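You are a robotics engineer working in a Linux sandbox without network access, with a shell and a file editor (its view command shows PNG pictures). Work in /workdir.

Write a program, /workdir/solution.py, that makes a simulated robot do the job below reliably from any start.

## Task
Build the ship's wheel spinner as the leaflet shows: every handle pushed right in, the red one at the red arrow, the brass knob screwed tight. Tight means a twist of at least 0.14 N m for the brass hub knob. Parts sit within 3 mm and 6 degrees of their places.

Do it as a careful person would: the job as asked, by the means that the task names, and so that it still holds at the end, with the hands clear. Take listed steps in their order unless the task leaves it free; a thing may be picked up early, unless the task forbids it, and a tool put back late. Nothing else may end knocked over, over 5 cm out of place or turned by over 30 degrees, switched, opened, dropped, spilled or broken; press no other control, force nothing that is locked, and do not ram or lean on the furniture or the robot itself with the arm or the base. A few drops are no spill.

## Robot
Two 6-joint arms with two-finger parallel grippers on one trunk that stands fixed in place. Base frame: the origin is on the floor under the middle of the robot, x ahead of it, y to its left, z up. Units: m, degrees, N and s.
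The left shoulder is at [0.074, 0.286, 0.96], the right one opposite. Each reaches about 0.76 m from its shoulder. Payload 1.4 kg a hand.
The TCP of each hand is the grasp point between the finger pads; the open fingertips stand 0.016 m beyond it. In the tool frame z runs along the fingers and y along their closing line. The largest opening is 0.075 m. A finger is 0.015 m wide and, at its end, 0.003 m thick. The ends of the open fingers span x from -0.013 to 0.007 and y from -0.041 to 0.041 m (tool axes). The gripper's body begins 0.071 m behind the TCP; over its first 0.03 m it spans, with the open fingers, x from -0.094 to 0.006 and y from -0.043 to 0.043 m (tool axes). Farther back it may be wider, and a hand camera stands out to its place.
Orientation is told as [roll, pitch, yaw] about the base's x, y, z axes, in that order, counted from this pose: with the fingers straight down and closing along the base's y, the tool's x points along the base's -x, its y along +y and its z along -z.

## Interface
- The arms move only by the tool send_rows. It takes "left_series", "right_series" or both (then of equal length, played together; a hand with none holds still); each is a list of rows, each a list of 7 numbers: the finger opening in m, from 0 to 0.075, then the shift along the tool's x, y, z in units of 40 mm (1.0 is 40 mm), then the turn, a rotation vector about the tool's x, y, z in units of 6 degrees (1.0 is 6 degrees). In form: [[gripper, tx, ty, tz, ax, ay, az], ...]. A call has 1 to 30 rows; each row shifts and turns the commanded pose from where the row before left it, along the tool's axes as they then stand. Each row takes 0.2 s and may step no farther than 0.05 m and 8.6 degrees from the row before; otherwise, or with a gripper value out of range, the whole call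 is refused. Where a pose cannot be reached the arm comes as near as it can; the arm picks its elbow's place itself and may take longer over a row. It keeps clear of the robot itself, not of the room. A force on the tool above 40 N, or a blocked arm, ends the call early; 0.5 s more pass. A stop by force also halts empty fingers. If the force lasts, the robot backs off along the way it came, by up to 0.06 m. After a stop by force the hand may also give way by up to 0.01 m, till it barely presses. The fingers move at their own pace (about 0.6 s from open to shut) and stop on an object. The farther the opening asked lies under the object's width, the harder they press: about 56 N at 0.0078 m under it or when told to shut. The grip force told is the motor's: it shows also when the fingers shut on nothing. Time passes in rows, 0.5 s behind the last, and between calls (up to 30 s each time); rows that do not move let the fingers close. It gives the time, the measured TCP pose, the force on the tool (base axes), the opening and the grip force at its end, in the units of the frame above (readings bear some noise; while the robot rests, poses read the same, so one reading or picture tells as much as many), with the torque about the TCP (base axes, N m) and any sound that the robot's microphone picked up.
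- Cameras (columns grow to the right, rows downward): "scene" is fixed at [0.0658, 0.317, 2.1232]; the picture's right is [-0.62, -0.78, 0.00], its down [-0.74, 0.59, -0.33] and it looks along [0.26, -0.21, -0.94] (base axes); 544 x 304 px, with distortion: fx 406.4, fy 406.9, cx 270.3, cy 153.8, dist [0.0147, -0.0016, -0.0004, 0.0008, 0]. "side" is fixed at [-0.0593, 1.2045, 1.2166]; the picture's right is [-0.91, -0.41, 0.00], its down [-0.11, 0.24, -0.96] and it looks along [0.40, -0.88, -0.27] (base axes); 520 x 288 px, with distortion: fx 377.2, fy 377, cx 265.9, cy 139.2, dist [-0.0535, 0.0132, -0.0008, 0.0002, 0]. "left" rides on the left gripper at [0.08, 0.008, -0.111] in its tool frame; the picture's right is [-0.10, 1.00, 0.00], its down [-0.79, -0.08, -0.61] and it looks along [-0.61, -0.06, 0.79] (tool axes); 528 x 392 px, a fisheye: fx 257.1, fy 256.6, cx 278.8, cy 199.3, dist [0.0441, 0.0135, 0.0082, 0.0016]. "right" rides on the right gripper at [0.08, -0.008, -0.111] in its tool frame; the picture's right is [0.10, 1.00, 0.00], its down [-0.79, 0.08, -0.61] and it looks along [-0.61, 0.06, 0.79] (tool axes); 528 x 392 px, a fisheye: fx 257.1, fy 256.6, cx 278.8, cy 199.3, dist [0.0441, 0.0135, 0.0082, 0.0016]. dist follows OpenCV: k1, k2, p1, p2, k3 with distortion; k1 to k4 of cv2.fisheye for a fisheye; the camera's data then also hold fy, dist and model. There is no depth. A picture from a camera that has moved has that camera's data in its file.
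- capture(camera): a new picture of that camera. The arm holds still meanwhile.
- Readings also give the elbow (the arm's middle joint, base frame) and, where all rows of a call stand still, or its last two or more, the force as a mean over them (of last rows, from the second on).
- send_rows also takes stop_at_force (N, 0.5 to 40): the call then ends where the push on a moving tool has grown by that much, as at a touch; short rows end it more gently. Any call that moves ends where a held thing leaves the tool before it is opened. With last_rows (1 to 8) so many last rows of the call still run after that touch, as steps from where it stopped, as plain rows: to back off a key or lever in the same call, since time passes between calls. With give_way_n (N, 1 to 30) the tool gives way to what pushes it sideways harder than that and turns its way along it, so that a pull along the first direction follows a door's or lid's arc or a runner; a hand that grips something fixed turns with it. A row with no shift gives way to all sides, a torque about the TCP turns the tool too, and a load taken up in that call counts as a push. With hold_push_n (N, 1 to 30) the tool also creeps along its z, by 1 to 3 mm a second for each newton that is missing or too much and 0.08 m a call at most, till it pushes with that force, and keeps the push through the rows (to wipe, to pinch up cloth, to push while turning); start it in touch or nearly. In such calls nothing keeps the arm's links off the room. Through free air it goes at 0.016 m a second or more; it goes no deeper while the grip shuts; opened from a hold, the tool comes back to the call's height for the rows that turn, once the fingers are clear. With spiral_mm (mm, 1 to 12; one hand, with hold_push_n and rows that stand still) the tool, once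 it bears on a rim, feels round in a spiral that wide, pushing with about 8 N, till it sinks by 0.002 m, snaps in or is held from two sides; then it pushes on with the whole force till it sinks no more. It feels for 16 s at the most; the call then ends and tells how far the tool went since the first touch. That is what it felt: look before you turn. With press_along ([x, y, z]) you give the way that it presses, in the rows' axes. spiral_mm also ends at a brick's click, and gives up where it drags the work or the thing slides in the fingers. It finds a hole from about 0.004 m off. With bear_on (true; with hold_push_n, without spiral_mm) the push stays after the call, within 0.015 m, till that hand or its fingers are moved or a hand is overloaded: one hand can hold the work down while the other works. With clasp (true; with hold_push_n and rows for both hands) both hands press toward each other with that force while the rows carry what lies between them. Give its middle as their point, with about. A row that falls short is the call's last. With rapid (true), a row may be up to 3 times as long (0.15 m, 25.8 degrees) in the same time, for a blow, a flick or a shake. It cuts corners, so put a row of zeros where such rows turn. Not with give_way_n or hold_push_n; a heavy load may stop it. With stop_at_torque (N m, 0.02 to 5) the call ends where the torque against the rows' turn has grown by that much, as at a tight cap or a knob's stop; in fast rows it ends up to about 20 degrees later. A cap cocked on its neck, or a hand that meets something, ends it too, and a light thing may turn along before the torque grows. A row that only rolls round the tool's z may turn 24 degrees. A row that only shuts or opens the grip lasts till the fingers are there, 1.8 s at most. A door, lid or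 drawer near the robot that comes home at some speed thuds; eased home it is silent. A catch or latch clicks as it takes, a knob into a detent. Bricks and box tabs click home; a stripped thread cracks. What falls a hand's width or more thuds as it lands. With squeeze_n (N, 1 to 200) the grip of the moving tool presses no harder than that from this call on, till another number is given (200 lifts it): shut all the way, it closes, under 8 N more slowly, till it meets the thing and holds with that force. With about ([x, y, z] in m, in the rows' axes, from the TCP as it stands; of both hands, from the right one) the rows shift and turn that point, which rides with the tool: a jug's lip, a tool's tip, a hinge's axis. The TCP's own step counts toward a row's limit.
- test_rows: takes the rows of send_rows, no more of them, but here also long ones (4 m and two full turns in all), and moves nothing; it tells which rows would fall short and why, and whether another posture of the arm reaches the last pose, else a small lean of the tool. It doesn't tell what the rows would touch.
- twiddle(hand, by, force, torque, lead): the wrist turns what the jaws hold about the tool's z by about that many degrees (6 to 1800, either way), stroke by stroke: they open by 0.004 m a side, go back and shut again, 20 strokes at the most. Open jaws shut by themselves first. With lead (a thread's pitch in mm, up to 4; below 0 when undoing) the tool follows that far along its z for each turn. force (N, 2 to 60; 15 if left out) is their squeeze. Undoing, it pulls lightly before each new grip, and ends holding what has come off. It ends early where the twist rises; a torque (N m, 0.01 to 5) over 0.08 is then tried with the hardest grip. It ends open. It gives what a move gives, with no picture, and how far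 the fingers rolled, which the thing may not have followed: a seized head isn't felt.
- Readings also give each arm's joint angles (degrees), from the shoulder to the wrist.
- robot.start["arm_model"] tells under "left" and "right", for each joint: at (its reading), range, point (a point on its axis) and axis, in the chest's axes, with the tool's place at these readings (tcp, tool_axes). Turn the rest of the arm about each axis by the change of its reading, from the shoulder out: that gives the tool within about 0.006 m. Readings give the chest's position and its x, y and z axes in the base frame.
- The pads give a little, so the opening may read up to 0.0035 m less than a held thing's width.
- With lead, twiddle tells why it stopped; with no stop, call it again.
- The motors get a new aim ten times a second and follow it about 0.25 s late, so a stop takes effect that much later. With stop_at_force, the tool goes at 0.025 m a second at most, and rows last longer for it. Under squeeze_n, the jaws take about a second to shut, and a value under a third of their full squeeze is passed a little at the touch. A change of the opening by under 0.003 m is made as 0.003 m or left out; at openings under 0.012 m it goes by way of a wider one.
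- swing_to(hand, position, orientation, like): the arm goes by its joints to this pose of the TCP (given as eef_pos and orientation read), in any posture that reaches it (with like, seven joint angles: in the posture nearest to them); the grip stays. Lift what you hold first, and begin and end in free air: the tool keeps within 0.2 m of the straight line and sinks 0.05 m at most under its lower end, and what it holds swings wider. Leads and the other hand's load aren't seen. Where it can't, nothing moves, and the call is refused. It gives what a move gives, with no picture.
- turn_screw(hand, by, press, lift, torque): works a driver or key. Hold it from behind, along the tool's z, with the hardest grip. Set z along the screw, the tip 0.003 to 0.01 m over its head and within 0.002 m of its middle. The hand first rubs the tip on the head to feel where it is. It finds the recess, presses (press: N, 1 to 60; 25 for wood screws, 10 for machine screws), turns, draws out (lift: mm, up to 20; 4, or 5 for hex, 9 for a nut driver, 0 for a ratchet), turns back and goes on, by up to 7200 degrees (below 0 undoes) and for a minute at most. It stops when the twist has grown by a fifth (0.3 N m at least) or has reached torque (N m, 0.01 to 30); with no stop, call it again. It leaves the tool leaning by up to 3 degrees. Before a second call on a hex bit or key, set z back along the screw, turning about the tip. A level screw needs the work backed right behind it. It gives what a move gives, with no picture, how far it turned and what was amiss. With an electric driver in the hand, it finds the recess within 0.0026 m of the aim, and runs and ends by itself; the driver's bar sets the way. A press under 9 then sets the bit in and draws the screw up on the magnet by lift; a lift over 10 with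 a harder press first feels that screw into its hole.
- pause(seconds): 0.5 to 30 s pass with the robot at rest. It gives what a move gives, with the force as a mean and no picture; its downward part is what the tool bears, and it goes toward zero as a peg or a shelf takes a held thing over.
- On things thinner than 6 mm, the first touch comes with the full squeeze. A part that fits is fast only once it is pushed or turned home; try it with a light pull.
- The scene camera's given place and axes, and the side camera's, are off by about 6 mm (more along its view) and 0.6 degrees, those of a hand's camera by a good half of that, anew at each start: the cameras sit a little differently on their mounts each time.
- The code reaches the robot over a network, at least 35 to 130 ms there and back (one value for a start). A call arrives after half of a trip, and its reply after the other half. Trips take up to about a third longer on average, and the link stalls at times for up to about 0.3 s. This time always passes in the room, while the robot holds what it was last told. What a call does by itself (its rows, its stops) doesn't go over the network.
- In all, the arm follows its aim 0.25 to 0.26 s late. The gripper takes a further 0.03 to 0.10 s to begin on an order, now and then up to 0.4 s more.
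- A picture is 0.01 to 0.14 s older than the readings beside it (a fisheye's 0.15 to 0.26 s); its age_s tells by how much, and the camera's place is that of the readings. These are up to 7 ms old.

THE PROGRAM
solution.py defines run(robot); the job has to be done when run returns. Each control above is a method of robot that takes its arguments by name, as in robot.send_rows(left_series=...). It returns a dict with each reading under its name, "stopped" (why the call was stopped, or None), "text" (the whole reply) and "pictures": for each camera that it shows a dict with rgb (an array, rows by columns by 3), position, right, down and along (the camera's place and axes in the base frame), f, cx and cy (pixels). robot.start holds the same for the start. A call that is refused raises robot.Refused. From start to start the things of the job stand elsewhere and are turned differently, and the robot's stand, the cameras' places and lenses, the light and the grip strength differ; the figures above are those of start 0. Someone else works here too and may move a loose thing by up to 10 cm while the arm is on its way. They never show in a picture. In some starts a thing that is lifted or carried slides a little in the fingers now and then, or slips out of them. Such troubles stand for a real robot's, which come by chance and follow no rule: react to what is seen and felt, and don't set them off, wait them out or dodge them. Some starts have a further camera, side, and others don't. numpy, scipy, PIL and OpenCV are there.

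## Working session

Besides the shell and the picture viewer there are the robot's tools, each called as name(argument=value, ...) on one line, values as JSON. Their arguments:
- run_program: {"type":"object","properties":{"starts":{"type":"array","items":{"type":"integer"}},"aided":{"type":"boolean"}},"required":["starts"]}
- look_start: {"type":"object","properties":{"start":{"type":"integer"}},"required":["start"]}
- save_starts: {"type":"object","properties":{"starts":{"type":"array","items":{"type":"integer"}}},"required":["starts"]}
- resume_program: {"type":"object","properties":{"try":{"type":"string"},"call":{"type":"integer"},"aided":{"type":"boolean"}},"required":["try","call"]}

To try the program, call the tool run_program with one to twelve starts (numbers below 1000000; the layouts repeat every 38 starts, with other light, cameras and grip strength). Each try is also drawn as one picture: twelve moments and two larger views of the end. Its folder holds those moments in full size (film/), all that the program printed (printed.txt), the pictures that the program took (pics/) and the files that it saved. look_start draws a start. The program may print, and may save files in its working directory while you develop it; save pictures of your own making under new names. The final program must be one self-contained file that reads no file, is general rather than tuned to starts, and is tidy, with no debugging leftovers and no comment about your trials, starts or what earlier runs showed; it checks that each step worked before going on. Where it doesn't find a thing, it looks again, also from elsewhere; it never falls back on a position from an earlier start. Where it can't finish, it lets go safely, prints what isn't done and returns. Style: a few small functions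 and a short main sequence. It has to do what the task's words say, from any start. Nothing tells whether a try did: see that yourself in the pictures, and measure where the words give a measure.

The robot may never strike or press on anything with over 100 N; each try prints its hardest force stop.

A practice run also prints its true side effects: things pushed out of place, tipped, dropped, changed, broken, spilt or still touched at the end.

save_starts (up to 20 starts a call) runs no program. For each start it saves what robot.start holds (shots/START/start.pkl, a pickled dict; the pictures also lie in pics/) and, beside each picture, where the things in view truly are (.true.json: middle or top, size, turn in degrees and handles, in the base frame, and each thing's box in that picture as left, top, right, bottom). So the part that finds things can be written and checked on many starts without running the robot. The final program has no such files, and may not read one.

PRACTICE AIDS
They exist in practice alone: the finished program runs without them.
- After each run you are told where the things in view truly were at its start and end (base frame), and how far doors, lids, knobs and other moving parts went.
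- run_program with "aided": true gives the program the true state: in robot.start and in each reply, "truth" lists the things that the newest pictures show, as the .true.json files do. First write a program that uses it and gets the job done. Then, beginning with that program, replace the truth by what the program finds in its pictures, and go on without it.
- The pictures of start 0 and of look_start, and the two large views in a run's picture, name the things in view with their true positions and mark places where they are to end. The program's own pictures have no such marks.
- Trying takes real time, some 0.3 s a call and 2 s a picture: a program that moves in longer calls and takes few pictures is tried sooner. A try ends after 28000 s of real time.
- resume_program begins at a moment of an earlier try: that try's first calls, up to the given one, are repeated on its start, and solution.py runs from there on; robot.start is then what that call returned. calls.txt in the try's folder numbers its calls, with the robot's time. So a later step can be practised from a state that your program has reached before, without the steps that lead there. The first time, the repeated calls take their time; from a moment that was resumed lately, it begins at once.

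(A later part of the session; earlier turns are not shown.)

```bash
cd /workdir && wc -l src/* && cat src/a_geom.py src/b_view.py src/c_fit.py src/d_models.py
```

```text
   90 src/a_geom.py
   47 src/b_view.py
  153 src/c_fit.py
  101 src/d_models.py
  119 src/e_search.py
  150 src/f_hand.py
  243 src/g_job.py
  209 src/h_knob.py
  219 src/i_handles.py
 1331 total
from collections import namedtuple
from copy import copy
from itertools import product

import cv2
import numpy as np
from numpy.linalg import inv
from scipy.ndimage import gaussian_filter1d, map_coordinates
from scipy.spatial.transform import Rotation

X, Y, Z = np.eye(3)
OPEN = 0.075


# ---------------------------------------------------------------- geometry

def pose(position=(0, 0, 0), rotation=np.eye(3)):
    T = np.eye(4)
    T[:3, :3], T[:3, 3] = rotation, position
    return T


def shift(x=0.0, y=0.0, z=0.0):
    return pose((x, y, z))


def turn(axis, degrees):
    return pose(rotation=Rotation.from_rotvec(np.radians(degrees) * np.asarray(axis, float)).as_matrix())


def above(T, height):
    return shift(z=height) @ T


def about(centre, degrees):
    """A turn about the upright through a pose."""
    return shift(*centre[:3, 3]) @ turn(Z, degrees) @ shift(*-centre[:3, 3])


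def apply(T, points):
    return np.asarray(points, float) @ T[:3, :3].T + T[:3, 3]


def apart(A, B):
    return np.hypot(*(A[:2, 3] - B[:2, 3]))


def rotvec(T):
    return Rotation.from_matrix(T[:3, :3]).as_rotvec()


def nudge(step):
    return pose(step[:3], Rotation.from_rotvec(step[3:6]).as_matrix())


def unit(v):
    return v / np.maximum(np.linalg.norm(v, axis=-1, keepdims=True), 1e-12)


def wrap(degrees, period=360.0):
    return (degrees + period / 2) % period - period / 2


def azimuth(v):
    return np.degrees(np.arctan2(v[1], v[0]))


def yaw(T):
    return azimuth(T[:3, 0])


def tilt(T):
    return np.degrees(np.arccos(np.clip(T[2, 2], -1, 1)))


def upright(T, height):
    """A pose stood level at a height."""
    return shift(*T[:2, 3], height) @ turn(Z, yaw(T))


def radial(degrees):
    a = np.radians(degrees)
    return np.stack([np.cos(a), np.sin(a), 0 * a], -1)


DOWN = turn(Y, 180)


def tool_pose(position, orientation):
    return pose(position, Rotation.from_euler("xyz", orientation, degrees=True).as_matrix()) @ DOWN


# ---------------------------------------------------------------- pictures

class View:
    """A picture with its camera, placed in the base frame as the robot reads it."""

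    def __init__(self, picture):
        self.rgb = picture["rgb"].astype(np.float32)
        axes = np.column_stack([picture[k] for k in ("right", "down", "along")])
        self.pose = pose(picture["position"], Rotation.from_matrix(axes).as_matrix())
        self.focal = np.array([picture["f"], picture.get("fy", picture["f"])])
        self.middle = np.array([picture["cx"], picture["cy"]])
        self.dist = np.asarray(picture.get("dist", np.zeros(5)), float)
        self.fisheye = picture.get("model") == "fisheye"
        self.clear = np.ones(self.rgb.shape[:2], np.float32)

    def project(self, points):
        p = apply(inv(self.pose), points)
        if self.fisheye:
            r = np.maximum(np.hypot(p[..., 0], p[..., 1]), 1e-9)
            t = np.minimum(np.arctan2(r, p[..., 2]), 1.5)
            xy = p[..., :2] * (t * np.polyval([*self.dist[3::-1], 1], t * t) / r)[..., None]
        else:
            k1, k2, p1, p2, k3 = self.dist
            x, y = np.moveaxis(p[..., :2] / np.maximum(p[..., 2:], 1e-3), -1, 0)
            r2 = np.minimum(x * x + y * y, 2.0)
            g = 1 + r2 * (k1 + r2 * (k2 + r2 * k3))
            xy = np.stack([x * g + 2 * p1 * x * y + p2 * (r2 + 2 * x * x),
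                           y * g + 2 * p2 * x * y + p1 * (r2 + 2 * y * y)], -1)
        return xy * self.focal + self.middle

    def sample(self, image, pixels):
        return map_coordinates(image, [pixels[..., 1], pixels[..., 0]], order=1, cval=0.0)

    def plan(self, centre, half, step):
        """The picture laid onto the centre pose's xy plane, and where that plane is seen."""
        line = np.arange(-round(half / step), round(half / step) + 1) * step
        x, y = np.meshgrid(line, line)
        pixels = self.project(apply(centre, np.stack([x, y, 0 * x], -1))).astype(np.float32)
        return [cv2.remap(image, pixels, None, cv2.INTER_LINEAR) for image in (self.rgb, self.clear)]

    def without(self, T, shapes, margin=2):
        """This view with some shapes masked out."""
        view = copy(self)
        view.clear = self.clear * (1 - silhouette(self, T, shapes, margin))
        return view


def redness(rgb):
    return rgb[..., 0]


def lightness(rgb):
    return 40 * np.log(rgb[..., 0] + 12)


def yellowness(rgb):
    return rgb[..., 1] - rgb[..., 2]


def warmth(rgb):
    return (rgb[..., 0] - rgb[..., 2]) / 2


def brownness(rgb):
    return rgb[..., 0] - 1.3 * rgb[..., 1]


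def ratio(rgb, a, b):
    return np.log((rgb[..., a] + 8) / (rgb[..., b] + 8))


def brassiness(rgb):
    return rgb[..., 1] - 1.7 * rgb[..., 2]


def greenness(rgb):
    return rgb[..., 1]


def liveliness(rgb):
    return rgb.max(-1) - rgb.min(-1) / 2


def circle(radius, height=0.0, first=0.0, last=360.0, count=48):
    return radial(np.linspace(first, last, count)) * radius + Z * height


def segment(a, b, count):
    return np.linspace(a, b, count)


def box(low, high):
    return np.stack(np.meshgrid(*zip(low, high)), -1).reshape(-1, 3)


def lathe(profile):
    """Corners of a turned shape about z, from (height, radius) pairs."""
    return np.vstack([circle(r, z, count=37)[:-1] for z, r in profile])


def outline(view, T, corners, gap=3.0):
    """The silhouette of a convex shape, anticlockwise as seen, with a point every `gap` pixels."""
    rays = unit(corners - apply(inv(T), view.pose[:3, 3]))
    ahead = unit(unit(rays).max(0) + unit(rays).min(0))
    right = unit(np.cross(ahead, np.eye(3)[np.argmin(abs(ahead))]))
    flat = rays @ np.column_stack([right, np.cross(right, ahead)]) / np.maximum(rays @ ahead, 0.02)[:, None]
    order = cv2.convexHull(np.float32(1000 * flat), returnPoints=False).ravel()
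    order = np.r_[order, order[0]]
    way = np.r_[0, np.cumsum(np.linalg.norm(np.diff(rays[order], axis=0), axis=1))] * view.focal[0]
    at = np.linspace(0, way[-1], max(int(way[-1] / gap), 12))
    return np.column_stack([np.interp(at, way, c) for c in corners[order].T])


def flanks(view, T, profile, count):
    """The two side edges of a shape turned about x, from (x, radius) pairs."""
    along = np.linspace(profile[0][0], profile[-1][0], count)
    radius = np.interp(along, *zip(*profile))
    eye = apply(inv(T), view.pose[:3, 3])
    half = np.arccos(np.clip((radius + np.gradient(radius, along) * (eye[0] - along)) / np.hypot(*eye[1:]), -0.5, 0.5))
    angles = [np.arctan2(eye[2], eye[1]) + side * half for side in (1, -1)]
    return [np.column_stack([along, radius * np.cos(a), radius * np.sin(a)])[::way] for a, way in zip(angles, (1, -1))]


def silhouette(view, T, shapes, margin=0):
    mask = np.zeros(view.clear.shape, np.uint8)
    for corners in shapes:
        pixels = view.project(apply(T, outline(view, T, corners)))
        cv2.fillPoly(mask, [np.round(pixels * 16).astype(np.int32)], 1, shift=4)
    grow = cv2.dilate if margin > 0 else cv2.erode
    return grow(mask, np.ones((2 * abs(margin) + 1,) * 2, np.uint8)).astype(np.float32)


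def seek_edges(view, T, lines, span):
    """For each model point the strongest edge across its line.

    A line is (points, colour measure, mask or None); the measure is higher on its left as seen.
    Returns the points, the edges' pixels, their normals, and which points have an edge.
    """
    offsets = np.arange(-span - 2, span + 2.01, 0.5)
    found = []
    for points, measure, free in lines:
        pixels = view.project(apply(T, points))
        normals = unit(np.gradient(pixels, axis=0))[:, ::-1] * [1, -1]
        across = pixels[:, None] + normals[:, None] * offsets[:, None]
        colours = np.stack([view.sample(view.rgb[..., c], across) for c in range(3)], -1)
        slope = 2 * gaussian_filter1d(measure(colours), 1.5, axis=1, order=1, mode="nearest")
        peak = np.argmax((slope * (1 - 0.4 * (offsets / span) ** 2))[:, 4:-4], axis=1) + 4
        rows = np.arange(len(peak))
        a, b, c = (slope[rows, peak + k] for k in (-1, 0, 1))
        offset = offsets[peak] + 0.5 * np.clip(0.5 * (a - c) / np.minimum(a - 2 * b + c, -1e-6), -2, 2)
        edges = pixels + normals * offset[:, None]
        clear = view.clear if free is None else view.clear * free
        seen = view.sample(clear, pixels) > 0.99
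        good = (b > 2.5) & (b > 0.95 * np.maximum(a, c)) & (view.sample(view.clear, edges) > 0.99)
        found.append((points[seen], edges[seen], normals[seen], good[seen]))
    return [np.concatenate(part) for part in zip(*found)]


# A model in a view, with its slack: how far its pose may be off along and about its own axes (m and degrees).
Body = namedtuple("Body", "view pose model slack")
FIXED = [0, 0, 0, 0, 0, 0]
FLAT = [0.01, 0.01, 0, 0, 0, 8]
LOOSE = [0.015, 0.015, 0.015, 5, 5, 8]


def fit(bodies, spans, common=FIXED):
    """Moves models onto the edges in a picture: each by its own slack, and all together by a common one.

    Returns for each its pose and the share of its visible edge points that agree with it.
    """
    view, first = bodies[0].view, bodies[0].pose
    slack = np.ravel(np.array([common] + [body.slack for body in bodies]) * np.r_[1, 1, 1, np.radians([1, 1, 1])])
    basis = np.diag(slack)[slack > 0]

    def placed(amounts):
        group, *own = map(nudge, (amounts @ basis).reshape(-1, 6))
        return [first @ group @ inv(first) @ body.pose @ step for body, step in zip(bodies, own)]

    def misses(amounts):
        pixels = view.project(np.vstack([apply(T, found[0]) for T, found in zip(placed(amounts), sought)]))
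        return np.sum((pixels - edges) * normals, axis=1)

    amounts = np.zeros(len(basis))
    for span in spans:
        lines = [body.model(body.view, T) for body, T in zip(bodies, placed(amounts))]
        sought = [seek_edges(body.view, T, own, span) for body, T, own in zip(bodies, placed(amounts), lines)]
        _, edges, normals, good = (np.concatenate(part) for part in zip(*sought))
        if good.sum() < 10:
            return [(body.pose, 0.0) for body in bodies]
        miss = misses(amounts)
        slopes = np.column_stack([(misses(amounts + e / 1000) - miss) * 1000 for e in np.eye(len(basis))])
        for _ in range(8):
            weighted = slopes.T * good / (1 + (miss / max(span / 4, 0.5)) ** 2) ** 1.5
            change = -np.linalg.solve(weighted @ slopes + np.eye(len(basis)), weighted @ miss + amounts)
            amounts, miss = amounts + change, miss + slopes @ change
    agreeing = np.split(good & (abs(miss) < 0.8), np.cumsum([len(found[0]) for found in sought])[:-1])
    return [(T, agree.sum() / max(len(agree), 0.15 * sum(len(line[0]) for line in own), 20))
            for T, agree, own in zip(placed(amounts), agreeing, lines)]


# ---------------------------------------------------------------- the parts

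TABLE = 0.76
DISC_TOP, BOARD_TOP = TABLE + 0.016, TABLE + 0.009
WHEEL_THICK, WHEEL_TOP = 0.022, 0.046       # the top of the mounted wheel, over the disc
STUD_TOP = 0.0595
RIM_IN, RIM_OUT = 0.066, 0.086
CRADLE = 0.019                              # a handle's axis over its board
COLLAR, PEG_TIP = 0.016, 0.031              # along a handle, from its middle

BOARD_SHAPE = box((-0.12, -0.135, -0.009), (0.12, 0.135, 0))
POST = [lathe([(0, 0.0265), (0.012, 0.015)]), lathe([(0.012, 0.015), (0.024, 0.016)]),
        lathe([(0.024, 0.007), (STUD_TOP, 0.005)])]
KNOB_SHAPE = lathe([(0, 0.008), (0.005, 0.0151), (0.0163, 0.0156), (0.0211, 0.0115), (0.023, 0.004)])
BULB, NECK, PEG = (apply(turn(Y, 90), lathe(profile)) for profile in (
    [(-0.031, 0.005), (-0.024, 0.009), (-0.007, 0.0083), (0.0085, 0.0052)],
    [(0.0085, 0.0052), (0.012, 0.0075), (COLLAR, 0.0075)],
    [(COLLAR, 0.005), (0.030, 0.005), (PEG_TIP, 0.004)]))
HANDLE_SHAPES = [BULB, NECK, PEG]
RIM_HULL = lathe([(0, 0.0845), (-0.002, 0.0867), (-0.02, 0.0867), (-WHEEL_THICK, 0.0855)])
HUB = lathe([(0, 0.022), (-WHEEL_THICK, 0.022)])
SPOKE_PROFILE = [(0.022, 0.0065), (0.027, 0.0065), (0.0315, 0.0045), (0.0445, 0.007), (0.058, 0.0045), (0.062, 0.0065)]
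SPOKE_AXES = [turn(Z, a) @ shift(z=-WHEEL_THICK / 2) for a in range(0, 360, 60)]
SPOKES = [apply(axis @ turn(Y, 90), lathe(SPOKE_PROFILE)) for axis in SPOKE_AXES]
RIM = [np.vstack([circle(r, z, a, a + 20, 3) for r in (RIM_IN, RIM_OUT) for z in (0, -WHEEL_THICK)])
       for a in range(0, 360, 20)]
WHEEL_SHAPES = RIM + SPOKES + [HUB]

# A finger in the tool's axes: at each z, the x of its slanted edge and its thickness.
FINGER_Z = np.array([-62, -41, -25, -13, -1, 5, 12, 16]) / 1000
FINGER_BACK = np.array([-58, -43, -33, -25.7, -18.1, -13.3, -7.3, -3]) / 1000
FINGER_THICK = np.array([27, 19.4, 12.7, 7.7, 5.5, 4.4, 3.1, 2.5]) / 1000


def finger_edge(z, side, opening, outer):
    x = np.full(len(z), 0.006) if outer else np.interp(z, FINGER_Z, FINGER_BACK)
    return np.column_stack([x, side * (opening / 2 + outer * np.interp(z, FINGER_Z, FINGER_THICK)), z])


def gripper_shapes(opening):
    shapes = [box((-0.094, -0.06, -0.105), (0.008, 0.06, -0.061))]
    for side in (1, -1):
        for z in (FINGER_Z[:4], FINGER_Z[3:]):
            outer = finger_edge(z, side, opening, True)
            inner = outer * [1, 0, 1] + [0, side * opening / 2, 0]
            shapes.append(np.vstack([outer, inner, finger_edge(z, side, opening, False)]))
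    return shapes


def fingers_model(view, T):
    lines = []
    for side in (1, -1):
        lines.append((finger_edge(np.linspace(0.011, -0.03, 24), side, OPEN, False)[::-side], liveliness, None))
        lines.append((finger_edge(np.linspace(0.012, -0.04, 36), side, OPEN, True)[::side], liveliness, None))
    return lines


def base_model(view, T):
    """The dial's white border and the edges of its eight fields."""
    free = 1 - silhouette(view, T, POST, 2)
    lines = [(circle(0.109, count=140), redness, free)]
    for k in range(8):
        lines.append((segment(0.032 * radial(45 * k), 0.102 * radial(45 * k), 24)[::1 if k % 2 else -1], redness, free))
    return lines


def board_model(view, T):
    return [(outline(view, T, BOARD_SHAPE, 4), warmth, None)]


def hole_edge(angle):
    around = np.linspace(2 * np.pi, 0, 25)
    return apply(turn(Z, angle), np.column_stack(
        [np.full(25, RIM_OUT), 0.0054 * np.cos(around), 0.0054 * np.sin(around) - WHEEL_THICK / 2]))


def wheel_model(view, T):
    """The outline, the brass inlay, the spokes and the holes that face the camera."""
    lines = [(outline(view, T, RIM_HULL, 6), brownness, None),
             (circle(0.080, count=120), yellowness, None), (circle(0.0735, count=120)[::-1], yellowness, None)]
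    free = 1 - silhouette(view, T, RIM + [HUB, lathe([(0, 0.017), (0.035, 0.017)])], 2)
    for axis in SPOKE_AXES:
        lines += [(apply(axis, edge), brownness, free) for edge in flanks(view, T @ axis, SPOKE_PROFILE, 20)]
    eye = apply(inv(T), view.pose[:3, 3])
    for angle in range(0, 360, 60):
        if unit(eye - RIM_OUT * radial(angle)) @ radial(angle) > 0.45:
            lines.append((hole_edge(angle), lightness, None))
    return lines


def handle_model(view, T):
    bulb, neck = (1 - silhouette(view, T, [shape], 1) for shape in (BULB, NECK))
    return [(outline(view, T, BULB, 2), brownness, neck), (outline(view, T, NECK, 2), brownness, bulb)]


def knob_model(view, T):
    """The knob's outline, and the near side of its shoulder."""
    near = azimuth(apply(inv(T), view.pose[:3, 3]))
    return [(outline(view, T, KNOB_SHAPE, 2), brassiness, None), (circle(0.0155, 0.0163, near - 55, near + 55, 16), greenness, None)]
```

```bash
cd /workdir && cat src/e_search.py src/f_hand.py
```

```text
# ---------------------------------------------------------------- searching

def match(image, seen, template, weight):
    """Normalised correlation of a template with the seen part of an image, lower where little is seen."""
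    def over(a, b):
        return cv2.filter2D(np.float64(a), -1, np.float64(b), borderType=cv2.BORDER_CONSTANT)

    count = np.maximum(over(seen, weight), 1e-6)
    mean_i, mean_t = over(seen * image, weight) / count, over(seen, weight * template) / count
    spread_i = over(seen * image ** 2, weight) / count - mean_i ** 2
    spread_t = over(seen, weight * template ** 2) / count - mean_t ** 2
    both = over(seen * image, weight * template) / count - mean_i * mean_t
    return both / np.sqrt((np.abs(spread_i) + 0.004) * (np.abs(spread_t) + 1e-3)) * np.sqrt(count / max(weight.sum(), 1))


def search(view, near, reach, part, count):
    """The likeliest poses of a part within `reach` of a pose, in that pose's plane."""
    rgb, seen = view.plan(near, reach + part.size, part.step)
    image = part.tone(rgb)
    line = np.arange(-round(part.size / part.step), round(part.size / part.step) + 1) * part.step
    grid = np.stack([*np.meshgrid(line, line), np.zeros((len(line),) * 2)], -1)
    eye = apply(inv(near), view.pose[:3, 3])
    scores = np.array([match(image, seen, *part.draw(*np.moveaxis(apply(back, grid), -1, 0)[:2], apply(back, eye)))
                       for back in (turn(Z, -a) for a in part.yaws)])
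    rows, columns = (np.indices(image.shape) - len(image) // 2) * part.step
    best = np.where(np.hypot(rows, columns) <= reach, scores.max(0), -1)
    found = []
    for _ in range(count):
        at = np.unravel_index(np.argmax(best), best.shape)
        if best[at] > 0.25:
            found.append(near @ shift(columns[at], rows[at]) @ turn(Z, part.yaws[np.argmax(scores[:, at[0], at[1]])]))
        best[np.hypot(rows - rows[at], columns - columns[at]) < 0.028] = -1
    return found


def draw_base(x, y, eye):
    r, field = np.hypot(x, y), (np.degrees(np.arctan2(y, x)) // 45 % 4).astype(int)
    return np.where(r < 0.109, np.array([0.5, 1, 0.1, 1])[field], 0.05), (r > 0.035) & (r < 0.13)


def draw_board(x, y, eye):
    beyond = np.maximum(abs(x) - 0.12, abs(y) - 0.135)
    return 1.0 * (beyond < 0), abs(beyond) < 0.03


def draw_shapes(shapes, margin):
    """Draws what the shapes cover of their xy plane, seen from the eye, and a margin (mm) around it."""
    def draw(x, y, eye):
        image = np.zeros((601, 601), np.uint8)
        for corners in shapes:
            flat = eye[:2] + (corners[:, :2] - eye[:2]) * eye[2] / np.maximum(eye[2] - corners[:, 2:], 0.01)
            cv2.fillConvexPoly(image, cv2.convexHull(np.int32(flat * 1000 + 300.5)), 1)
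        at = np.int32(y * 1000 + 300.5), np.int32(x * 1000 + 300.5)
        return 1.0 * image[at], cv2.distanceTransform(1 - image, cv2.DIST_L2, 3)[at] < margin
    return draw


def dial_tone(rgb):
    return rgb[..., 0] / 200


def pine_tone(rgb):
    return np.clip(ratio(rgb, 0, 2) + 0.8, 0, 1)


def brown_tone(rgb):
    return np.clip((ratio(rgb, 0, 1) - 0.25) / 0.4, 0, 1)


def brass_tone(rgb):
    return np.clip((ratio(rgb, 1, 2) - 0.6) / 0.6, 0, 1)


# How a part is searched for (its tone, its picture, half that picture's size, its grain, its turns) and then
# fitted (its edges, the turn at which they repeat, its slack, the share of the edges that must agree).
Part = namedtuple("Part", "name tone draw size step yaws model period slack enough")
BASE = Part("base", dial_tone, draw_base, 0.13, 0.004, range(0, 180, 10), base_model, 90, LOOSE, 0.7)
BOARD = Part("handle board", pine_tone, draw_board, 0.2, 0.006, range(-30, 31, 6), board_model, 180, LOOSE, 0.6)
WHEEL = Part("wheel", brown_tone, draw_shapes(WHEEL_SHAPES, 20), 0.14, 0.003, range(-30, 30, 6), wheel_model, 60, LOOSE, 0.5)
KNOB = Part("knob", brass_tone, draw_shapes([KNOB_SHAPE], 14), 0.07, 0.002, [0], knob_model, 360, FLAT, 0.4)
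HANDLE = Part("handle", brown_tone, draw_shapes([BULB, NECK], 8), 0.05, 0.002, range(0, 360, 15), handle_model, 360, FLAT, 0.45)


def track(view, part, guess, slack=None):
    """Fits a part near a guess, searching first narrowly and then more widely for its edges."""
    body = Body(view, guess, part.model, part.slack if slack is None else slack)
    return max((fit([body], spans)[0] for spans in ((5, 3, 2, 2), (16, 12, 8, 5, 3, 2, 2))), key=lambda found: found[1])


def find(view, part, near, reach, count=2):
    """The places of a part that the picture bears out, the best first: (pose, share) pairs."""
    found = []
    for T, share in sorted((track(view, part, T) for T in search(view, near, reach, part, count)), key=lambda f: -f[1]):
        if share >= part.enough and all(apart(T, other) > 0.035 for other, _ in found):
            found.append((T, share))
    return found


def sight(view, part, near, reach=0.13):
    """The pose of a part that was last seen at `near`, or None."""
    T, share = track(view, part, near)
    if share < part.enough + 0.15:
        T, share = max([(T, share)] + find(view, part, near, reach), key=lambda found: found[1])
    say('   ', part.name, round(share, 2), desc(T))
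    if share >= part.enough:
        return T @ turn(Z, part.period * round(wrap(yaw(near) - yaw(T)) / part.period))


def arrow_marks(view, T):
    """How red the wheel's inlay is over each spoke."""
    spots = np.array([apply(turn(Z, a), box((0.0735, -0.002, 0), (0.078, 0.002, 0))) for a in range(0, 360, 60)])
    return np.mean(view.sample(ratio(view.rgb, 0, 1) * view.clear, view.project(apply(T, spots))), axis=1)


def is_red(view, T):
    back = apply(T, segment((-0.024, 0, 0), (-0.012, 0, 0), 7))
    return np.median(view.sample(ratio(view.rgb, 0, 1), view.project(back))) > 0.85


# ---------------------------------------------------------------- the hands

class Failed(Exception):
    """A step did not work out."""


class Slipped(Failed):
    """A thing left the fingers, over this place."""

    def __init__(self, place):
        super().__init__("a part slipped out of the fingers")
        self.place = place


def held_pose(position, heading, lean):
    """A tool pose whose fingers lean away from the camera, toward `heading`, and close level."""
    return shift(*position) @ turn(Z, heading) @ turn(Y, -lean) @ DOWN


class Hand:
    """One arm with its camera. Its poses are the readings, corrected by what it last saw at rest."""

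    def __init__(self, robot, name):
        self.robot, self.name = robot, name
        self.root = np.array(robot.start["chest position"]) + np.array(robot.start["arm_model"][name]["point"][0]) * [1, 1, 0]
        self.tilt, self.offset, self.opening = np.eye(3), np.zeros(3), OPEN
        self.held = self.taken_at = None        # a held thing in the tool's axes, and the reading where it was taken
        self.note(robot.start)
        self.told_mount = inv(self.read) @ View(robot.start["pictures"][name]).pose
        self.mounts = []
        self.find_mount(robot.start["pictures"][name])

    def note(self, reply):
        self.read = tool_pose(reply[f"{self.name}_eef_pos"], reply[f"{self.name}_orientation"])
        self.width = reply[f"{self.name}_gripper_width"]
        self.force = np.array(reply[f"{self.name}_wrist_force"])
        self.torque = np.array(reply[f"{self.name}_torque"])
        self.stopped = reply["stopped"]

    @property
    def pose(self):
        return pose(self.read[:3, 3] + self.offset, self.tilt @ self.read[:3, :3])

    def as_read(self, T):
        return pose(T[:3, 3] - self.offset, self.tilt.T @ T[:3, :3])

    def bearing(self, T):
        return azimuth(T[:3, 3] - self.root)

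    def ease(self, T):
        """How many degrees the joints keep from their limits, and the elbow from straight, at a tool pose."""
        T = self.as_read(T)
        wrist = apply(T, (-0.0435, 0, -0.167)) - self.root
        arm = turn(Z, -azimuth(wrist))
        wrist, (x, _, z) = apply(arm, wrist), (arm @ T)[:3, :3].T
        lean = np.arctan2(z[0], -z[2])
        out, up = wrist[0] - 0.02 - 0.074 * np.sin(lean), wrist[2] + 0.074 * np.cos(lean)
        bend = (out ** 2 + up ** 2 - 0.264 ** 2 - 0.252 ** 2) / (2 * 0.264 * 0.252)
        if bend >= 1:
            return -28 - 100 * (bend - 1)
        bend = np.arccos(bend)
        forearm = np.arctan2(up, out) - np.arctan2(0.264 * np.sin(bend), 0.252 + 0.264 * np.cos(bend))
        pitch = np.degrees(forearm - lean) + 76.2
        roll = np.degrees(np.arccos(np.clip(-x @ (np.cos(lean), 0, np.sin(lean)), -1, 1)))
        return min(np.degrees(bend) - 28, 88 - abs(pitch), 88 - np.degrees(np.arcsin(abs(z[1]))), 118 - roll)

    def play(self, path, **options):
        """Runs through tool poses, one row each."""
        poses = [self.read] + [self.as_read(T) for T in path]
        steps = [inv(a) @ b for a, b in zip(poses, poses[1:])]
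        rows = [[float(v) for v in (self.opening, *step[:3, 3] / 0.04, *np.degrees(rotvec(step)) / 6)] for step in steps]
        for first in range(0, len(rows), 30):
            self.note(self.robot.send_rows(**{f"{self.name}_series": rows[first:first + 30]}, **options))
            if self.held is not None and self.width < 0.008:
                place, self.held = self.pose @ self.held, None
                raise Slipped(place)
            if self.stopped:
                break

    def line(self, target, step=0.02):
        start = self.pose
        way, spin = target[:3, 3] - start[:3, 3], rotvec(inv(start) @ target)
        count = int(max(np.linalg.norm(way) / step, np.degrees(np.linalg.norm(spin)) / 7)) + 1
        return [shift(*way * f) @ start @ nudge(np.r_[0, 0, 0, spin * f]) for f in np.arange(1, count + 1) / count]

    def miss(self, target):
        step = inv(self.pose) @ target
        return max(np.linalg.norm(step[:3, 3]), 0.05 * np.linalg.norm(rotvec(step)))

    def move(self, target, within=0.004, step=0.02):
        for _ in range(4):
            self.play(self.line(target, step))
            if self.miss(target) < within:
                return
            if self.stopped:
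                raise Failed(f"the {self.name} hand was stopped on its way")
        if self.miss(target) > 0.015:
            raise Failed(f"the {self.name} hand does not reach its aim")

    def travel(self, target, height, within=0.004):
        """Goes to a pose, crossing at a height if it is not near."""
        if apart(self.pose, target) > 0.03:
            if self.pose[2, 3] < height - 0.01:
                self.move(above(self.pose, height - self.pose[2, 3]), 0.012)
            if target[2, 3] < height - 0.01:
                self.move(above(target, height - target[2, 3]), 0.012)
        self.move(target, within)

    def push(self, direction, force, rows):
        self.play([self.pose] * rows, hold_push_n=force, press_along=(self.pose[:3, :3].T @ direction).tolist())

    def grip(self, opening):
        if opening > 0:
            self.held = None
        self.opening = opening
        self.play([self.pose] * 3)

    def find_mount(self, picture):
        """Places the camera on the hand by where it sees the open fingers."""
        view = View(picture)
        view.pose = self.told_mount
        for step in ((0, 0, 0), (3, 0, -4), (-3, 0, 4), (0, 3, 0), (0, -3, 0)):
            fingers = Body(view, shift(*np.array(step) / 1000), fingers_model, [0.005] * 3 + [0.3] * 3)
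            T, share = fit([fingers], (10, 6, 3, 2))[0]
            self.mounts.append((share, inv(T) @ self.told_mount))
        self.mount = max(self.mounts, key=lambda found: found[0])[1]

    def look(self):
        self.note(self.robot.pause(seconds=0.5))
        picture = self.robot.capture(camera=self.name)["pictures"][self.name]
        if self.width > OPEN - 0.0005 and len(self.mounts) < 20:
            self.find_mount(picture)
        view = View(picture)
        view.pose = self.pose @ self.mount
        view.clear = 1 - silhouette(view, self.pose, gripper_shapes(self.width), 3)
        rows, columns = np.indices(view.clear.shape)
        view.clear[np.hypot(columns - view.middle[0], rows - view.middle[1]) > 300] = 0
        view.clear = cv2.erode(view.clear, np.ones((3, 3)), borderValue=0)
        return view

    def level(self, view, T, height):
        """Corrects the hand and its view by a thing seen at T that truly lies level at `height`."""
        before, tcp = self.pose, self.pose[:3, 3]
        righting = nudge(np.r_[0, 0, 0, np.cross(T[:3, 2], Z)])
        self.tilt = righting[:3, :3] @ self.tilt
        self.offset[2] += height - (tcp + apply(righting, T[:3, 3] - tcp))[2]
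        view.pose = self.pose @ inv(before) @ view.pose
        return upright(self.pose @ inv(before) @ T, height)
```

```bash
cd /workdir && cat src/g_job.py src/h_knob.py
```

```text
# ---------------------------------------------------------------- looking and taking

CLEAR = 0.885           # fingertips pass over everything at this height
LEANS = (10, 15, 20, 25, 30, 35, 40)


class Job:
    """The hands, and where the things were last seen. Till then: the middle of the area to search."""

    def __init__(self, robot):
        self.left, self.right = Hand(robot, "left"), Hand(robot, "right")
        self.board = shift(0.46, -0.2, BOARD_TOP)
        self.base = shift(0.46, 0.1, DISC_TOP)
        self.wheel = shift(0.43, 0.42, BOARD_TOP + WHEEL_THICK)
        self.knob = self.front = None
        self.fallen = None      # where the part of the present step slipped out
        self.started = False    # whether that part is on its stud or in its hole
        self.handles = 0        # how many are right in


def easiest(options, poses, cost):
    """The cheapest option among those whose (hand, pose) pairs all lie well within reach."""
    return max(options, key=lambda option: min(12, *(hand.ease(T) for hand, T in poses(option))) - cost(option))


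def gaze(hand, place):
    """Holds the camera over a place, so that the fingers do not hide it."""
    def over(lean):
        return held_pose(place[:3, 3], hand.bearing(place), lean) @ shift(-0.026, 0, -0.15)
    hand.travel(over(easiest((0, *LEANS), lambda lean: [(hand, over(lean))], lambda lean: 0.1 * lean)), CLEAR, 0.015)


def views(hand, place, from_here=True):
    """Pictures of a place: from where the hand is, from over it and from around it."""
    if from_here:
        yield hand.look()
    for aside in ((0, 0), (-0.05, 0.08), (-0.05, -0.08), (0.05, 0)):
        gaze(hand, shift(*aside) @ place)
        yield hand.look()


def look_for(hand, part, near, reach, from_here=True):
    for view in views(hand, near, from_here):
        T = sight(view, part, near, reach)
        if T is not None:
            return view, T
    raise Failed(f"the {part.name} is not to be seen")


def survey(job):
    job.board = job.front = job.right.level(*look_for(job.right, BOARD, job.board, 0.2, False), BOARD_TOP)
    park(job.right)
    job.base = job.left.level(*look_for(job.left, BASE, job.base, 0.22, False), DISC_TOP)
    job.knob = job.board @ shift(0.06, 0)


def approach(hand, thing, grip_on, see, heights):
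    """Comes down over a thing, looking again at each height and following if it has moved."""
    for height in heights:
        for _ in range(4):
            hand.travel(above(grip_on(thing), height), CLEAR, 0.003)
            thing = see(thing)
            if hand.miss(above(grip_on(thing), height)) < 0.015 + 0.25 * height:
                break
        else:
            raise Failed("the hand does not get over the thing")
    return thing


def take(hand, grip, width):
    """Goes down to a grip and shuts the fingers, which must then have the right width between them."""
    hand.move(grip, 0.0015, 0.008)
    opening = hand.opening
    hand.grip(0)
    say('take', hand.width, round(hand.miss(grip), 4))
    if abs(hand.width - width) > 0.0022:
        let_go(hand, opening)
        raise Failed(f"the {hand.name} hand missed its grip")
    hand.taken_at = hand.read


def let_go(hand, opening):
    hand.grip(opening)
    hand.move(above(hand.pose, 0.045), 0.01, 0.012)


def put_back(hand):
    """Sets a held thing down where it was taken."""
    if hand.held is not None:
        hand.travel(hand.pose @ inv(hand.read) @ hand.taken_at, CLEAR)
    if hand.opening == 0:
        let_go(hand, min(hand.width + 0.02, OPEN))


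def park(hand):
    rest = held_pose((0.32, 0.3 * np.sign(hand.root[1]), 0.95), 0, 10)
    if hand.miss(rest) > 0.03:
        hand.travel(rest, CLEAR, 0.02)


# ---------------------------------------------------------------- the wheel

RIM_WIDTH, RIM_OPENING = 0.0215, 0.045
PLAY = [0.0002, 0.0002, 0.0002, 0.3, 0.3, 8]        # of the wheel on its axle


def rim_grip(wheel, angle, side, lean):
    """A grip on the rim at an angle between two spokes; the fingers lean along the rim to one side."""
    heading = angle + 90 * side
    return wheel @ held_pose(0.0755 * radial(angle) - 0.001 * Z - 0.007 * radial(heading), heading, lean)


def seat_of(job):
    return shift(*job.base[:2, 3], DISC_TOP + WHEEL_TOP)


def see_spinner(job, hand, view, turning=True):
    """Finds the base with the wheel on it, and levels the hand by both. A wheel not turning keeps its place on the base."""
    on_base, base = inv(job.base) @ job.wheel, None
    wheel = sight(view, WHEEL, job.wheel) if turning else None
    if wheel is not None:
        under = wheel @ shift(z=-WHEEL_TOP) @ turn(Z, yaw(job.base) - yaw(wheel))
        base = sight(view.without(wheel, WHEEL_SHAPES), BASE, under, 0.01)
        base = under if base is None else base
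        on_base = shift(z=WHEEL_TOP) @ turn(Z, yaw(inv(base) @ wheel))
    else:
        base = sight(view.without(job.wheel, WHEEL_SHAPES, 4), BASE, job.base)
        if base is None:
            return False
    bodies = [Body(view.without(base @ on_base, WHEEL_SHAPES), base, base_model, FIXED),
              Body(view, base @ on_base, wheel_model, PLAY if turning else FIXED)]
    (base, _), (wheel, _) = found = fit(bodies, (4, 3, 2, 2), LOOSE)
    job.base = hand.level(view, base, DISC_TOP)
    job.wheel = job.base @ inv(base) @ wheel
    say('  spinner', np.round([q for _, q in found], 2), desc(inv(job.base) @ job.wheel), truly('numb'), truly('ship'))
    return True


def find_spinner(job, hand, from_here=True):
    for view in views(hand, job.wheel, from_here):
        if see_spinner(job, hand, view):
            return view
    raise Failed("the wheel is not to be seen on its base")


def pick_wheel(job):
    """Takes the wheel by its rim; returns the yaw at which it is best set down."""
    hand = job.left

    def see(near, from_here=True, reach=0.13):
        view, T = look_for(hand, WHEEL, near, reach, from_here)
        job.wheel = hand.level(view, T, near[2, 3]) if tilt(T) < 8 else T
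        return job.wheel

    def plan(wheel):
        def poses(option):
            angle, side, lean, goal = option
            return [(hand, above(rim_grip(T, angle, side, lean), h))
                    for T in (wheel, seat_of(job) @ turn(Z, goal)) for h in (0, 0.08)]

        def cost(option):
            return 0.1 * option[2] + 0.05 * sum(abs(wrap(azimuth(-T[:3, 0]) - hand.bearing(T))) for _, T in poses(option)[::2])

        ways = [(angle, side, lean, hand.bearing(job.base) + aside - angle - 90 * side)
                for angle, side, lean, aside in product(range(30, 360, 60), (1, -1), LEANS[:5], (-40, -20, 0, 20, 40))]
        return easiest(ways, poses, cost)

    hand.opening = RIM_OPENING
    if job.fallen is not None:
        job.wheel, job.fallen = upright(job.fallen, BOARD_TOP + WHEEL_THICK), None
    wheel = see(job.wheel, False, 0.25)
    for _ in range(3):
        *grip, goal = plan(wheel)
        say('grip', grip, round(goal))
        planned, wheel = wheel, approach(hand, wheel, lambda T: rim_grip(T, *grip), see, [0.08])
        if apart(planned, wheel) < 0.035 and abs(wrap(yaw(planned) - yaw(wheel))) < 10:
            break
    wheel = approach(hand, wheel, lambda T: rim_grip(T, *grip), see, [0.03])
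    take(hand, rim_grip(wheel, *grip), RIM_WIDTH)
    hand.held = inv(hand.pose) @ wheel
    hand.move(above(hand.pose, 0.035), 0.01, 0.008)
    return goal


def see_held_wheel(job):
    """Finds the wheel in the hand and the base under it; returns the wheel's place over its seat."""
    hand = job.left
    view = hand.look()
    wheel = sight(view, WHEEL, hand.pose @ hand.held, 0.03)
    if wheel is None:
        raise Failed("the wheel is not to be seen in the hand")
    hand.held = inv(hand.pose) @ wheel
    base = sight(view.without(wheel, WHEEL_SHAPES), BASE, job.base)
    if base is None:
        raise Failed("the base is not to be seen under the wheel")
    job.base = hand.level(view, base, DISC_TOP)
    job.wheel = hand.pose @ hand.held
    say('  over seat', desc(inv(seat_of(job)) @ job.wheel), truly('numb'), truly('ship'))
    return inv(seat_of(job)) @ job.wheel


def lower_wheel(job, goal):
    """Centres the held wheel over the axle and lowers it; where the hub catches, it is lifted and centred again."""
    hand = job.left

    def aim(height):
        return above(seat_of(job), height) @ turn(Z, goal) @ inv(hand.held)

    def centre(height, within):
        for _ in range(8):
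            hand.travel(aim(height), CLEAR, within)
            over = see_held_wheel(job)
            if np.hypot(*over[:2, 3]) < within and tilt(over) < 1.5:
                return

    centre(0.06, 0.004)
    centre(0.042, 0.002)
    for _ in range(6):
        centre(0.028, 0.0009)
        hand.play(hand.line(aim(0.012), 0.003))
        over = see_held_wheel(job)
        if over[2, 3] < 0.0175:
            hand.play(hand.line(aim(0), 0.003))
            return
    raise Failed("the wheel does not go onto the axle")


def is_seated(job):
    view, wheel = look_for(job.left, WHEEL, job.wheel, 0.13)
    base = sight(view.without(wheel, WHEEL_SHAPES), BASE, job.base)
    job.wheel, over = wheel, inv(job.base if base is None else base) @ wheel
    say('  seated', desc(over))
    return np.linalg.norm(over[:3, 3] - WHEEL_TOP * Z) < 0.003 and tilt(over) < 4


def mount_wheel(job):
    lower_wheel(job, pick_wheel(job))
    let_go(job.left, RIM_OPENING)
    job.wheel = upright(job.wheel, DISC_TOP + WHEEL_TOP)
    if not is_seated(job):
        raise Failed("the wheel does not sit on its axle")


# ---------------------------------------------------------------- the knob

KNOB_WIDTH, KNOB_OPENING = 0.0305, 0.048
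ON_THREAD, SCREWED_DOWN = 0.0555, 0.048        # the knob's foot over the disc
ON_AXIS = [0.0001, 0.0001, 0.003, 0, 0, 0]


def knob_grip(knob, heading, lean):
    return held_pose(knob[:3, 3] + 0.012 * Z, heading, lean) @ shift(z=-0.01)


def on_axle(job, height):
    return shift(*job.base[:2, 3], DISC_TOP + height)


def ground(job, T):
    """The height of what lies under a place."""
    if np.all(abs(apply(inv(job.board), T[:3, 3])[:2]) < (0.12, 0.135)):
        return BOARD_TOP
    return DISC_TOP if apart(T, job.base) < 0.112 else TABLE


def steady(job, hand, view, place):
    """Levels a hand by the handle board or by the spinner, whichever is nearer to a place, or else by the other."""
    def by_board():
        board = sight(view, BOARD, job.board)
        if board is not None:
            job.board = hand.level(view, board, BOARD_TOP)
        return board is not None

    if ground(job, place) == BOARD_TOP or apart(place, job.base) > 0.25:
        return by_board() or see_spinner(job, hand, view)
    return see_spinner(job, hand, view) or by_board()


def along_sight(view, T, height):
    """Slides a pose along the camera's line of sight to a height."""
    ray = T[:3, 3] - view.pose[:3, 3]
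    return shift(*ray * (height - T[2, 3]) / ray[2]) @ T


def find_knob(job, hand, from_here=True):
    for view in views(hand, job.knob, from_here):
        if steady(job, hand, view, job.knob):
            T = sight(view, KNOB, job.knob, 0.15)
            if T is not None:
                job.knob = track(view, KNOB, along_sight(view, T, ground(job, T)))[0]
                say('  knob', desc(job.knob), truly('brass'))
                return job.knob
    raise Failed("the knob is not to be seen")


def pick_knob(job, hand, lean):
    hand.opening = KNOB_OPENING

    def grip_on(knob):
        return knob_grip(knob, hand.bearing(knob), lean)

    knob = approach(hand, job.knob, grip_on, lambda _: find_knob(job, hand), (0.07, 0.03))
    take(hand, grip_on(knob), KNOB_WIDTH)
    hand.held = inv(hand.pose) @ track(hand.look(), KNOB, knob)[0]
    say('  held', desc(hand.held))


def free_spot(job):
    """A clear place on the table between the handle board and the base, for both hands."""
    def room(spot):
        x, y, _ = abs(apply(inv(job.board), spot[:3, 3]))
        return min(apart(spot, job.base) - 0.112, np.hypot(max(x - 0.12, 0), max(y - 0.135, 0)), 0.05)

    spots = [upright(job.front @ shift(x, y), TABLE) for x, y in product(np.arange(-0.115, 0, 0.01), np.arange(0, 0.4, 0.01))]
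    return max(spots, key=lambda spot: room(spot) - 0.05 * max(apart(spot, shift(*hand.root)) for hand in (job.left, job.right)))


def pass_knob(job):
    """The right hand sets the knob down where the left hand reaches it."""
    hand, spot = job.right, free_spot(job)
    lean = easiest(LEANS, lambda lean: [(hand, above(knob_grip(T, hand.bearing(T), lean), h))
                                        for T in (job.knob, spot) for h in (0, 0.07)], lambda lean: 0.1 * lean)
    say('pass', lean, desc(spot))
    pick_knob(job, hand, lean)
    spot = free_spot(job)

    def aim(height):
        T = knob_grip(spot, hand.bearing(spot), lean)
        return shift(*(above(spot, height) - T @ hand.held)[:3, 3]) @ T

    hand.travel(aim(0.015), TABLE + 0.075)
    hand.push(-Z, 3, 10)
    job.knob = spot
    let_go(hand, KNOB_OPENING)
    park(hand)


def fetch_knob(job, lean):
    """Gets the knob into the left hand, with the right hand's help where it lies too far off."""
    def left_reaches():
        return job.left.ease(above(knob_grip(job.knob, job.left.bearing(job.knob), lean), 0.05)) > 0

    if job.fallen is not None:
        job.knob, job.fallen = upright(job.fallen, TABLE), None
    finder, other = (job.left, job.right) if job.knob[1, 3] > job.base[1, 3] - 0.16 else (job.right, job.left)
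    park(other)
    find_knob(job, finder, False)
    if left_reaches():
        park(job.right)
    else:
        park(job.left)
        pass_knob(job)
    pick_knob(job, job.left, lean)


def see_held_knob(job):
    """Finds the base and the knob in the hand; returns the knob's place over the disc's middle."""
    hand = job.left
    view = hand.look()
    if not see_spinner(job, hand, view.without(hand.pose @ hand.held, [KNOB_SHAPE])):
        raise Failed("the base is not to be seen under the knob")
    view.pose = hand.pose @ hand.mount
    knob, share = track(view, KNOB, hand.pose @ hand.held)
    if share < 0.25:
        raise Failed("the knob is not to be seen in the hand")
    hand.held = inv(hand.pose) @ knob
    say('  over stud', round(share, 2), desc(inv(on_axle(job, 0)) @ knob), truly('brass'))
    return (knob - on_axle(job, 0))[:3, 3]


def start_knob(job, heading, lean):
    """Sets the held knob on the stud, aiming a little differently each time that it does not drop over it."""
    hand = job.left

    def centre(height, within, aside=np.zeros(3)):
        for _ in range(6):
            T = knob_grip(on_axle(job, height), heading, lean)
            hand.travel(shift(*aside + (on_axle(job, height) - T @ hand.held)[:3, 3]) @ T, CLEAR + 0.015, within)
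            if np.hypot(*(see_held_knob(job) - aside)[:2]) < within:
                return

    centre(STUD_TOP + 0.025, 0.005)
    for aside in (0, 1.5, -1.5, 3, -3, 0, 4.5, -4.5):
        centre(STUD_TOP + 0.004, 0.0009, radial(heading) * aside / 1000)
        hand.push(-Z, 4, 5)
        if see_held_knob(job)[2] < (STUD_TOP + ON_THREAD) / 2:
            job.knob, job.started, hand.held = on_axle(job, ON_THREAD), True, None
            return
    raise Failed("the knob does not go onto the stud")


def see_knob_on_stud(job):
    """Finds the base and the knob on the stud; returns the height of the knob's foot over the disc."""
    view = find_spinner(job, job.left)
    knob, share = track(view, KNOB, on_axle(job, job.knob[2, 3] - DISC_TOP), ON_AXIS)
    say('  knob height', round(share, 2), round(knob[2, 3] - DISC_TOP, 4), truly('brass'))
    if share < 0.25:
        job.started, job.fallen = False, job.base
        raise Failed("the knob is not on its stud")
    job.knob = knob
    return knob[2, 3] - DISC_TOP


def twist(job, degrees, torque, home):
    """Turns the gripped knob clockwise, drawing the base back to its home; tells whether the torque stopped it."""
    hand = job.left
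    back = np.clip((home - job.base)[:2, 3], -0.005, 0.005) * degrees / 100
    hand.play([shift(*back * f) @ about(job.base, -degrees * f) @ hand.pose for f in np.linspace(0, 1, 21)[1:]],
              stop_at_torque=torque)
    say('twist', degrees, hand.stopped and hand.stopped[:50], hand.torque)
    return bool(hand.stopped) and "torque" in hand.stopped


def screw_knob(job, heading, lean, swing):
    """Runs the knob down stroke by stroke. It is tight once it stalls the wrist or takes the base along."""
    hand, home, down = job.left, job.base, False
    for _ in range(80):
        if hand.opening > 0:
            if hand.miss(knob_grip(job.knob, heading, lean)) > 0.002:
                hand.move(knob_grip(job.knob, heading, lean), 0.002)
            hand.grip(0)
        facing = yaw(job.base)
        stalled = twist(job, 14, 0.3, home) if down else twist(job, 2 * swing, 0.2, home)
        hand.grip(KNOB_OPENING - 0.005)
        hand.move(knob_grip(job.knob, heading, lean), 0.004)
        height = see_knob_on_stud(job)
        resists = (stalled or wrap(facing - yaw(job.base)) > 4) and height < SCREWED_DOWN + 0.0015
        if resists and down:
            return
        down = resists or down and stalled
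    raise Failed("the knob does not get tight")


def fit_knob(job):
    hand = job.left
    bearing = hand.bearing(job.base)
    lean, swing = easiest(
        product(LEANS, (30, 40, 50)),
        lambda way: [(hand, knob_grip(on_axle(job, h), bearing + a, way[0])) for h in (0.045, 0.09) for a in (-way[1], way[1])],
        lambda way: 0.2 * way[0] - 0.1 * way[1])
    say('lean, swing', lean, swing)
    if job.started:
        hand.opening = KNOB_OPENING
        approach(hand, job.knob, lambda T: knob_grip(T, bearing + swing, lean),
                 lambda _: on_axle(job, see_knob_on_stud(job)), [0.04])
    else:
        fetch_knob(job, lean)
        start_knob(job, bearing + swing, lean)
    screw_knob(job, bearing + swing, lean, swing)
    let_go(hand, KNOB_OPENING)
```

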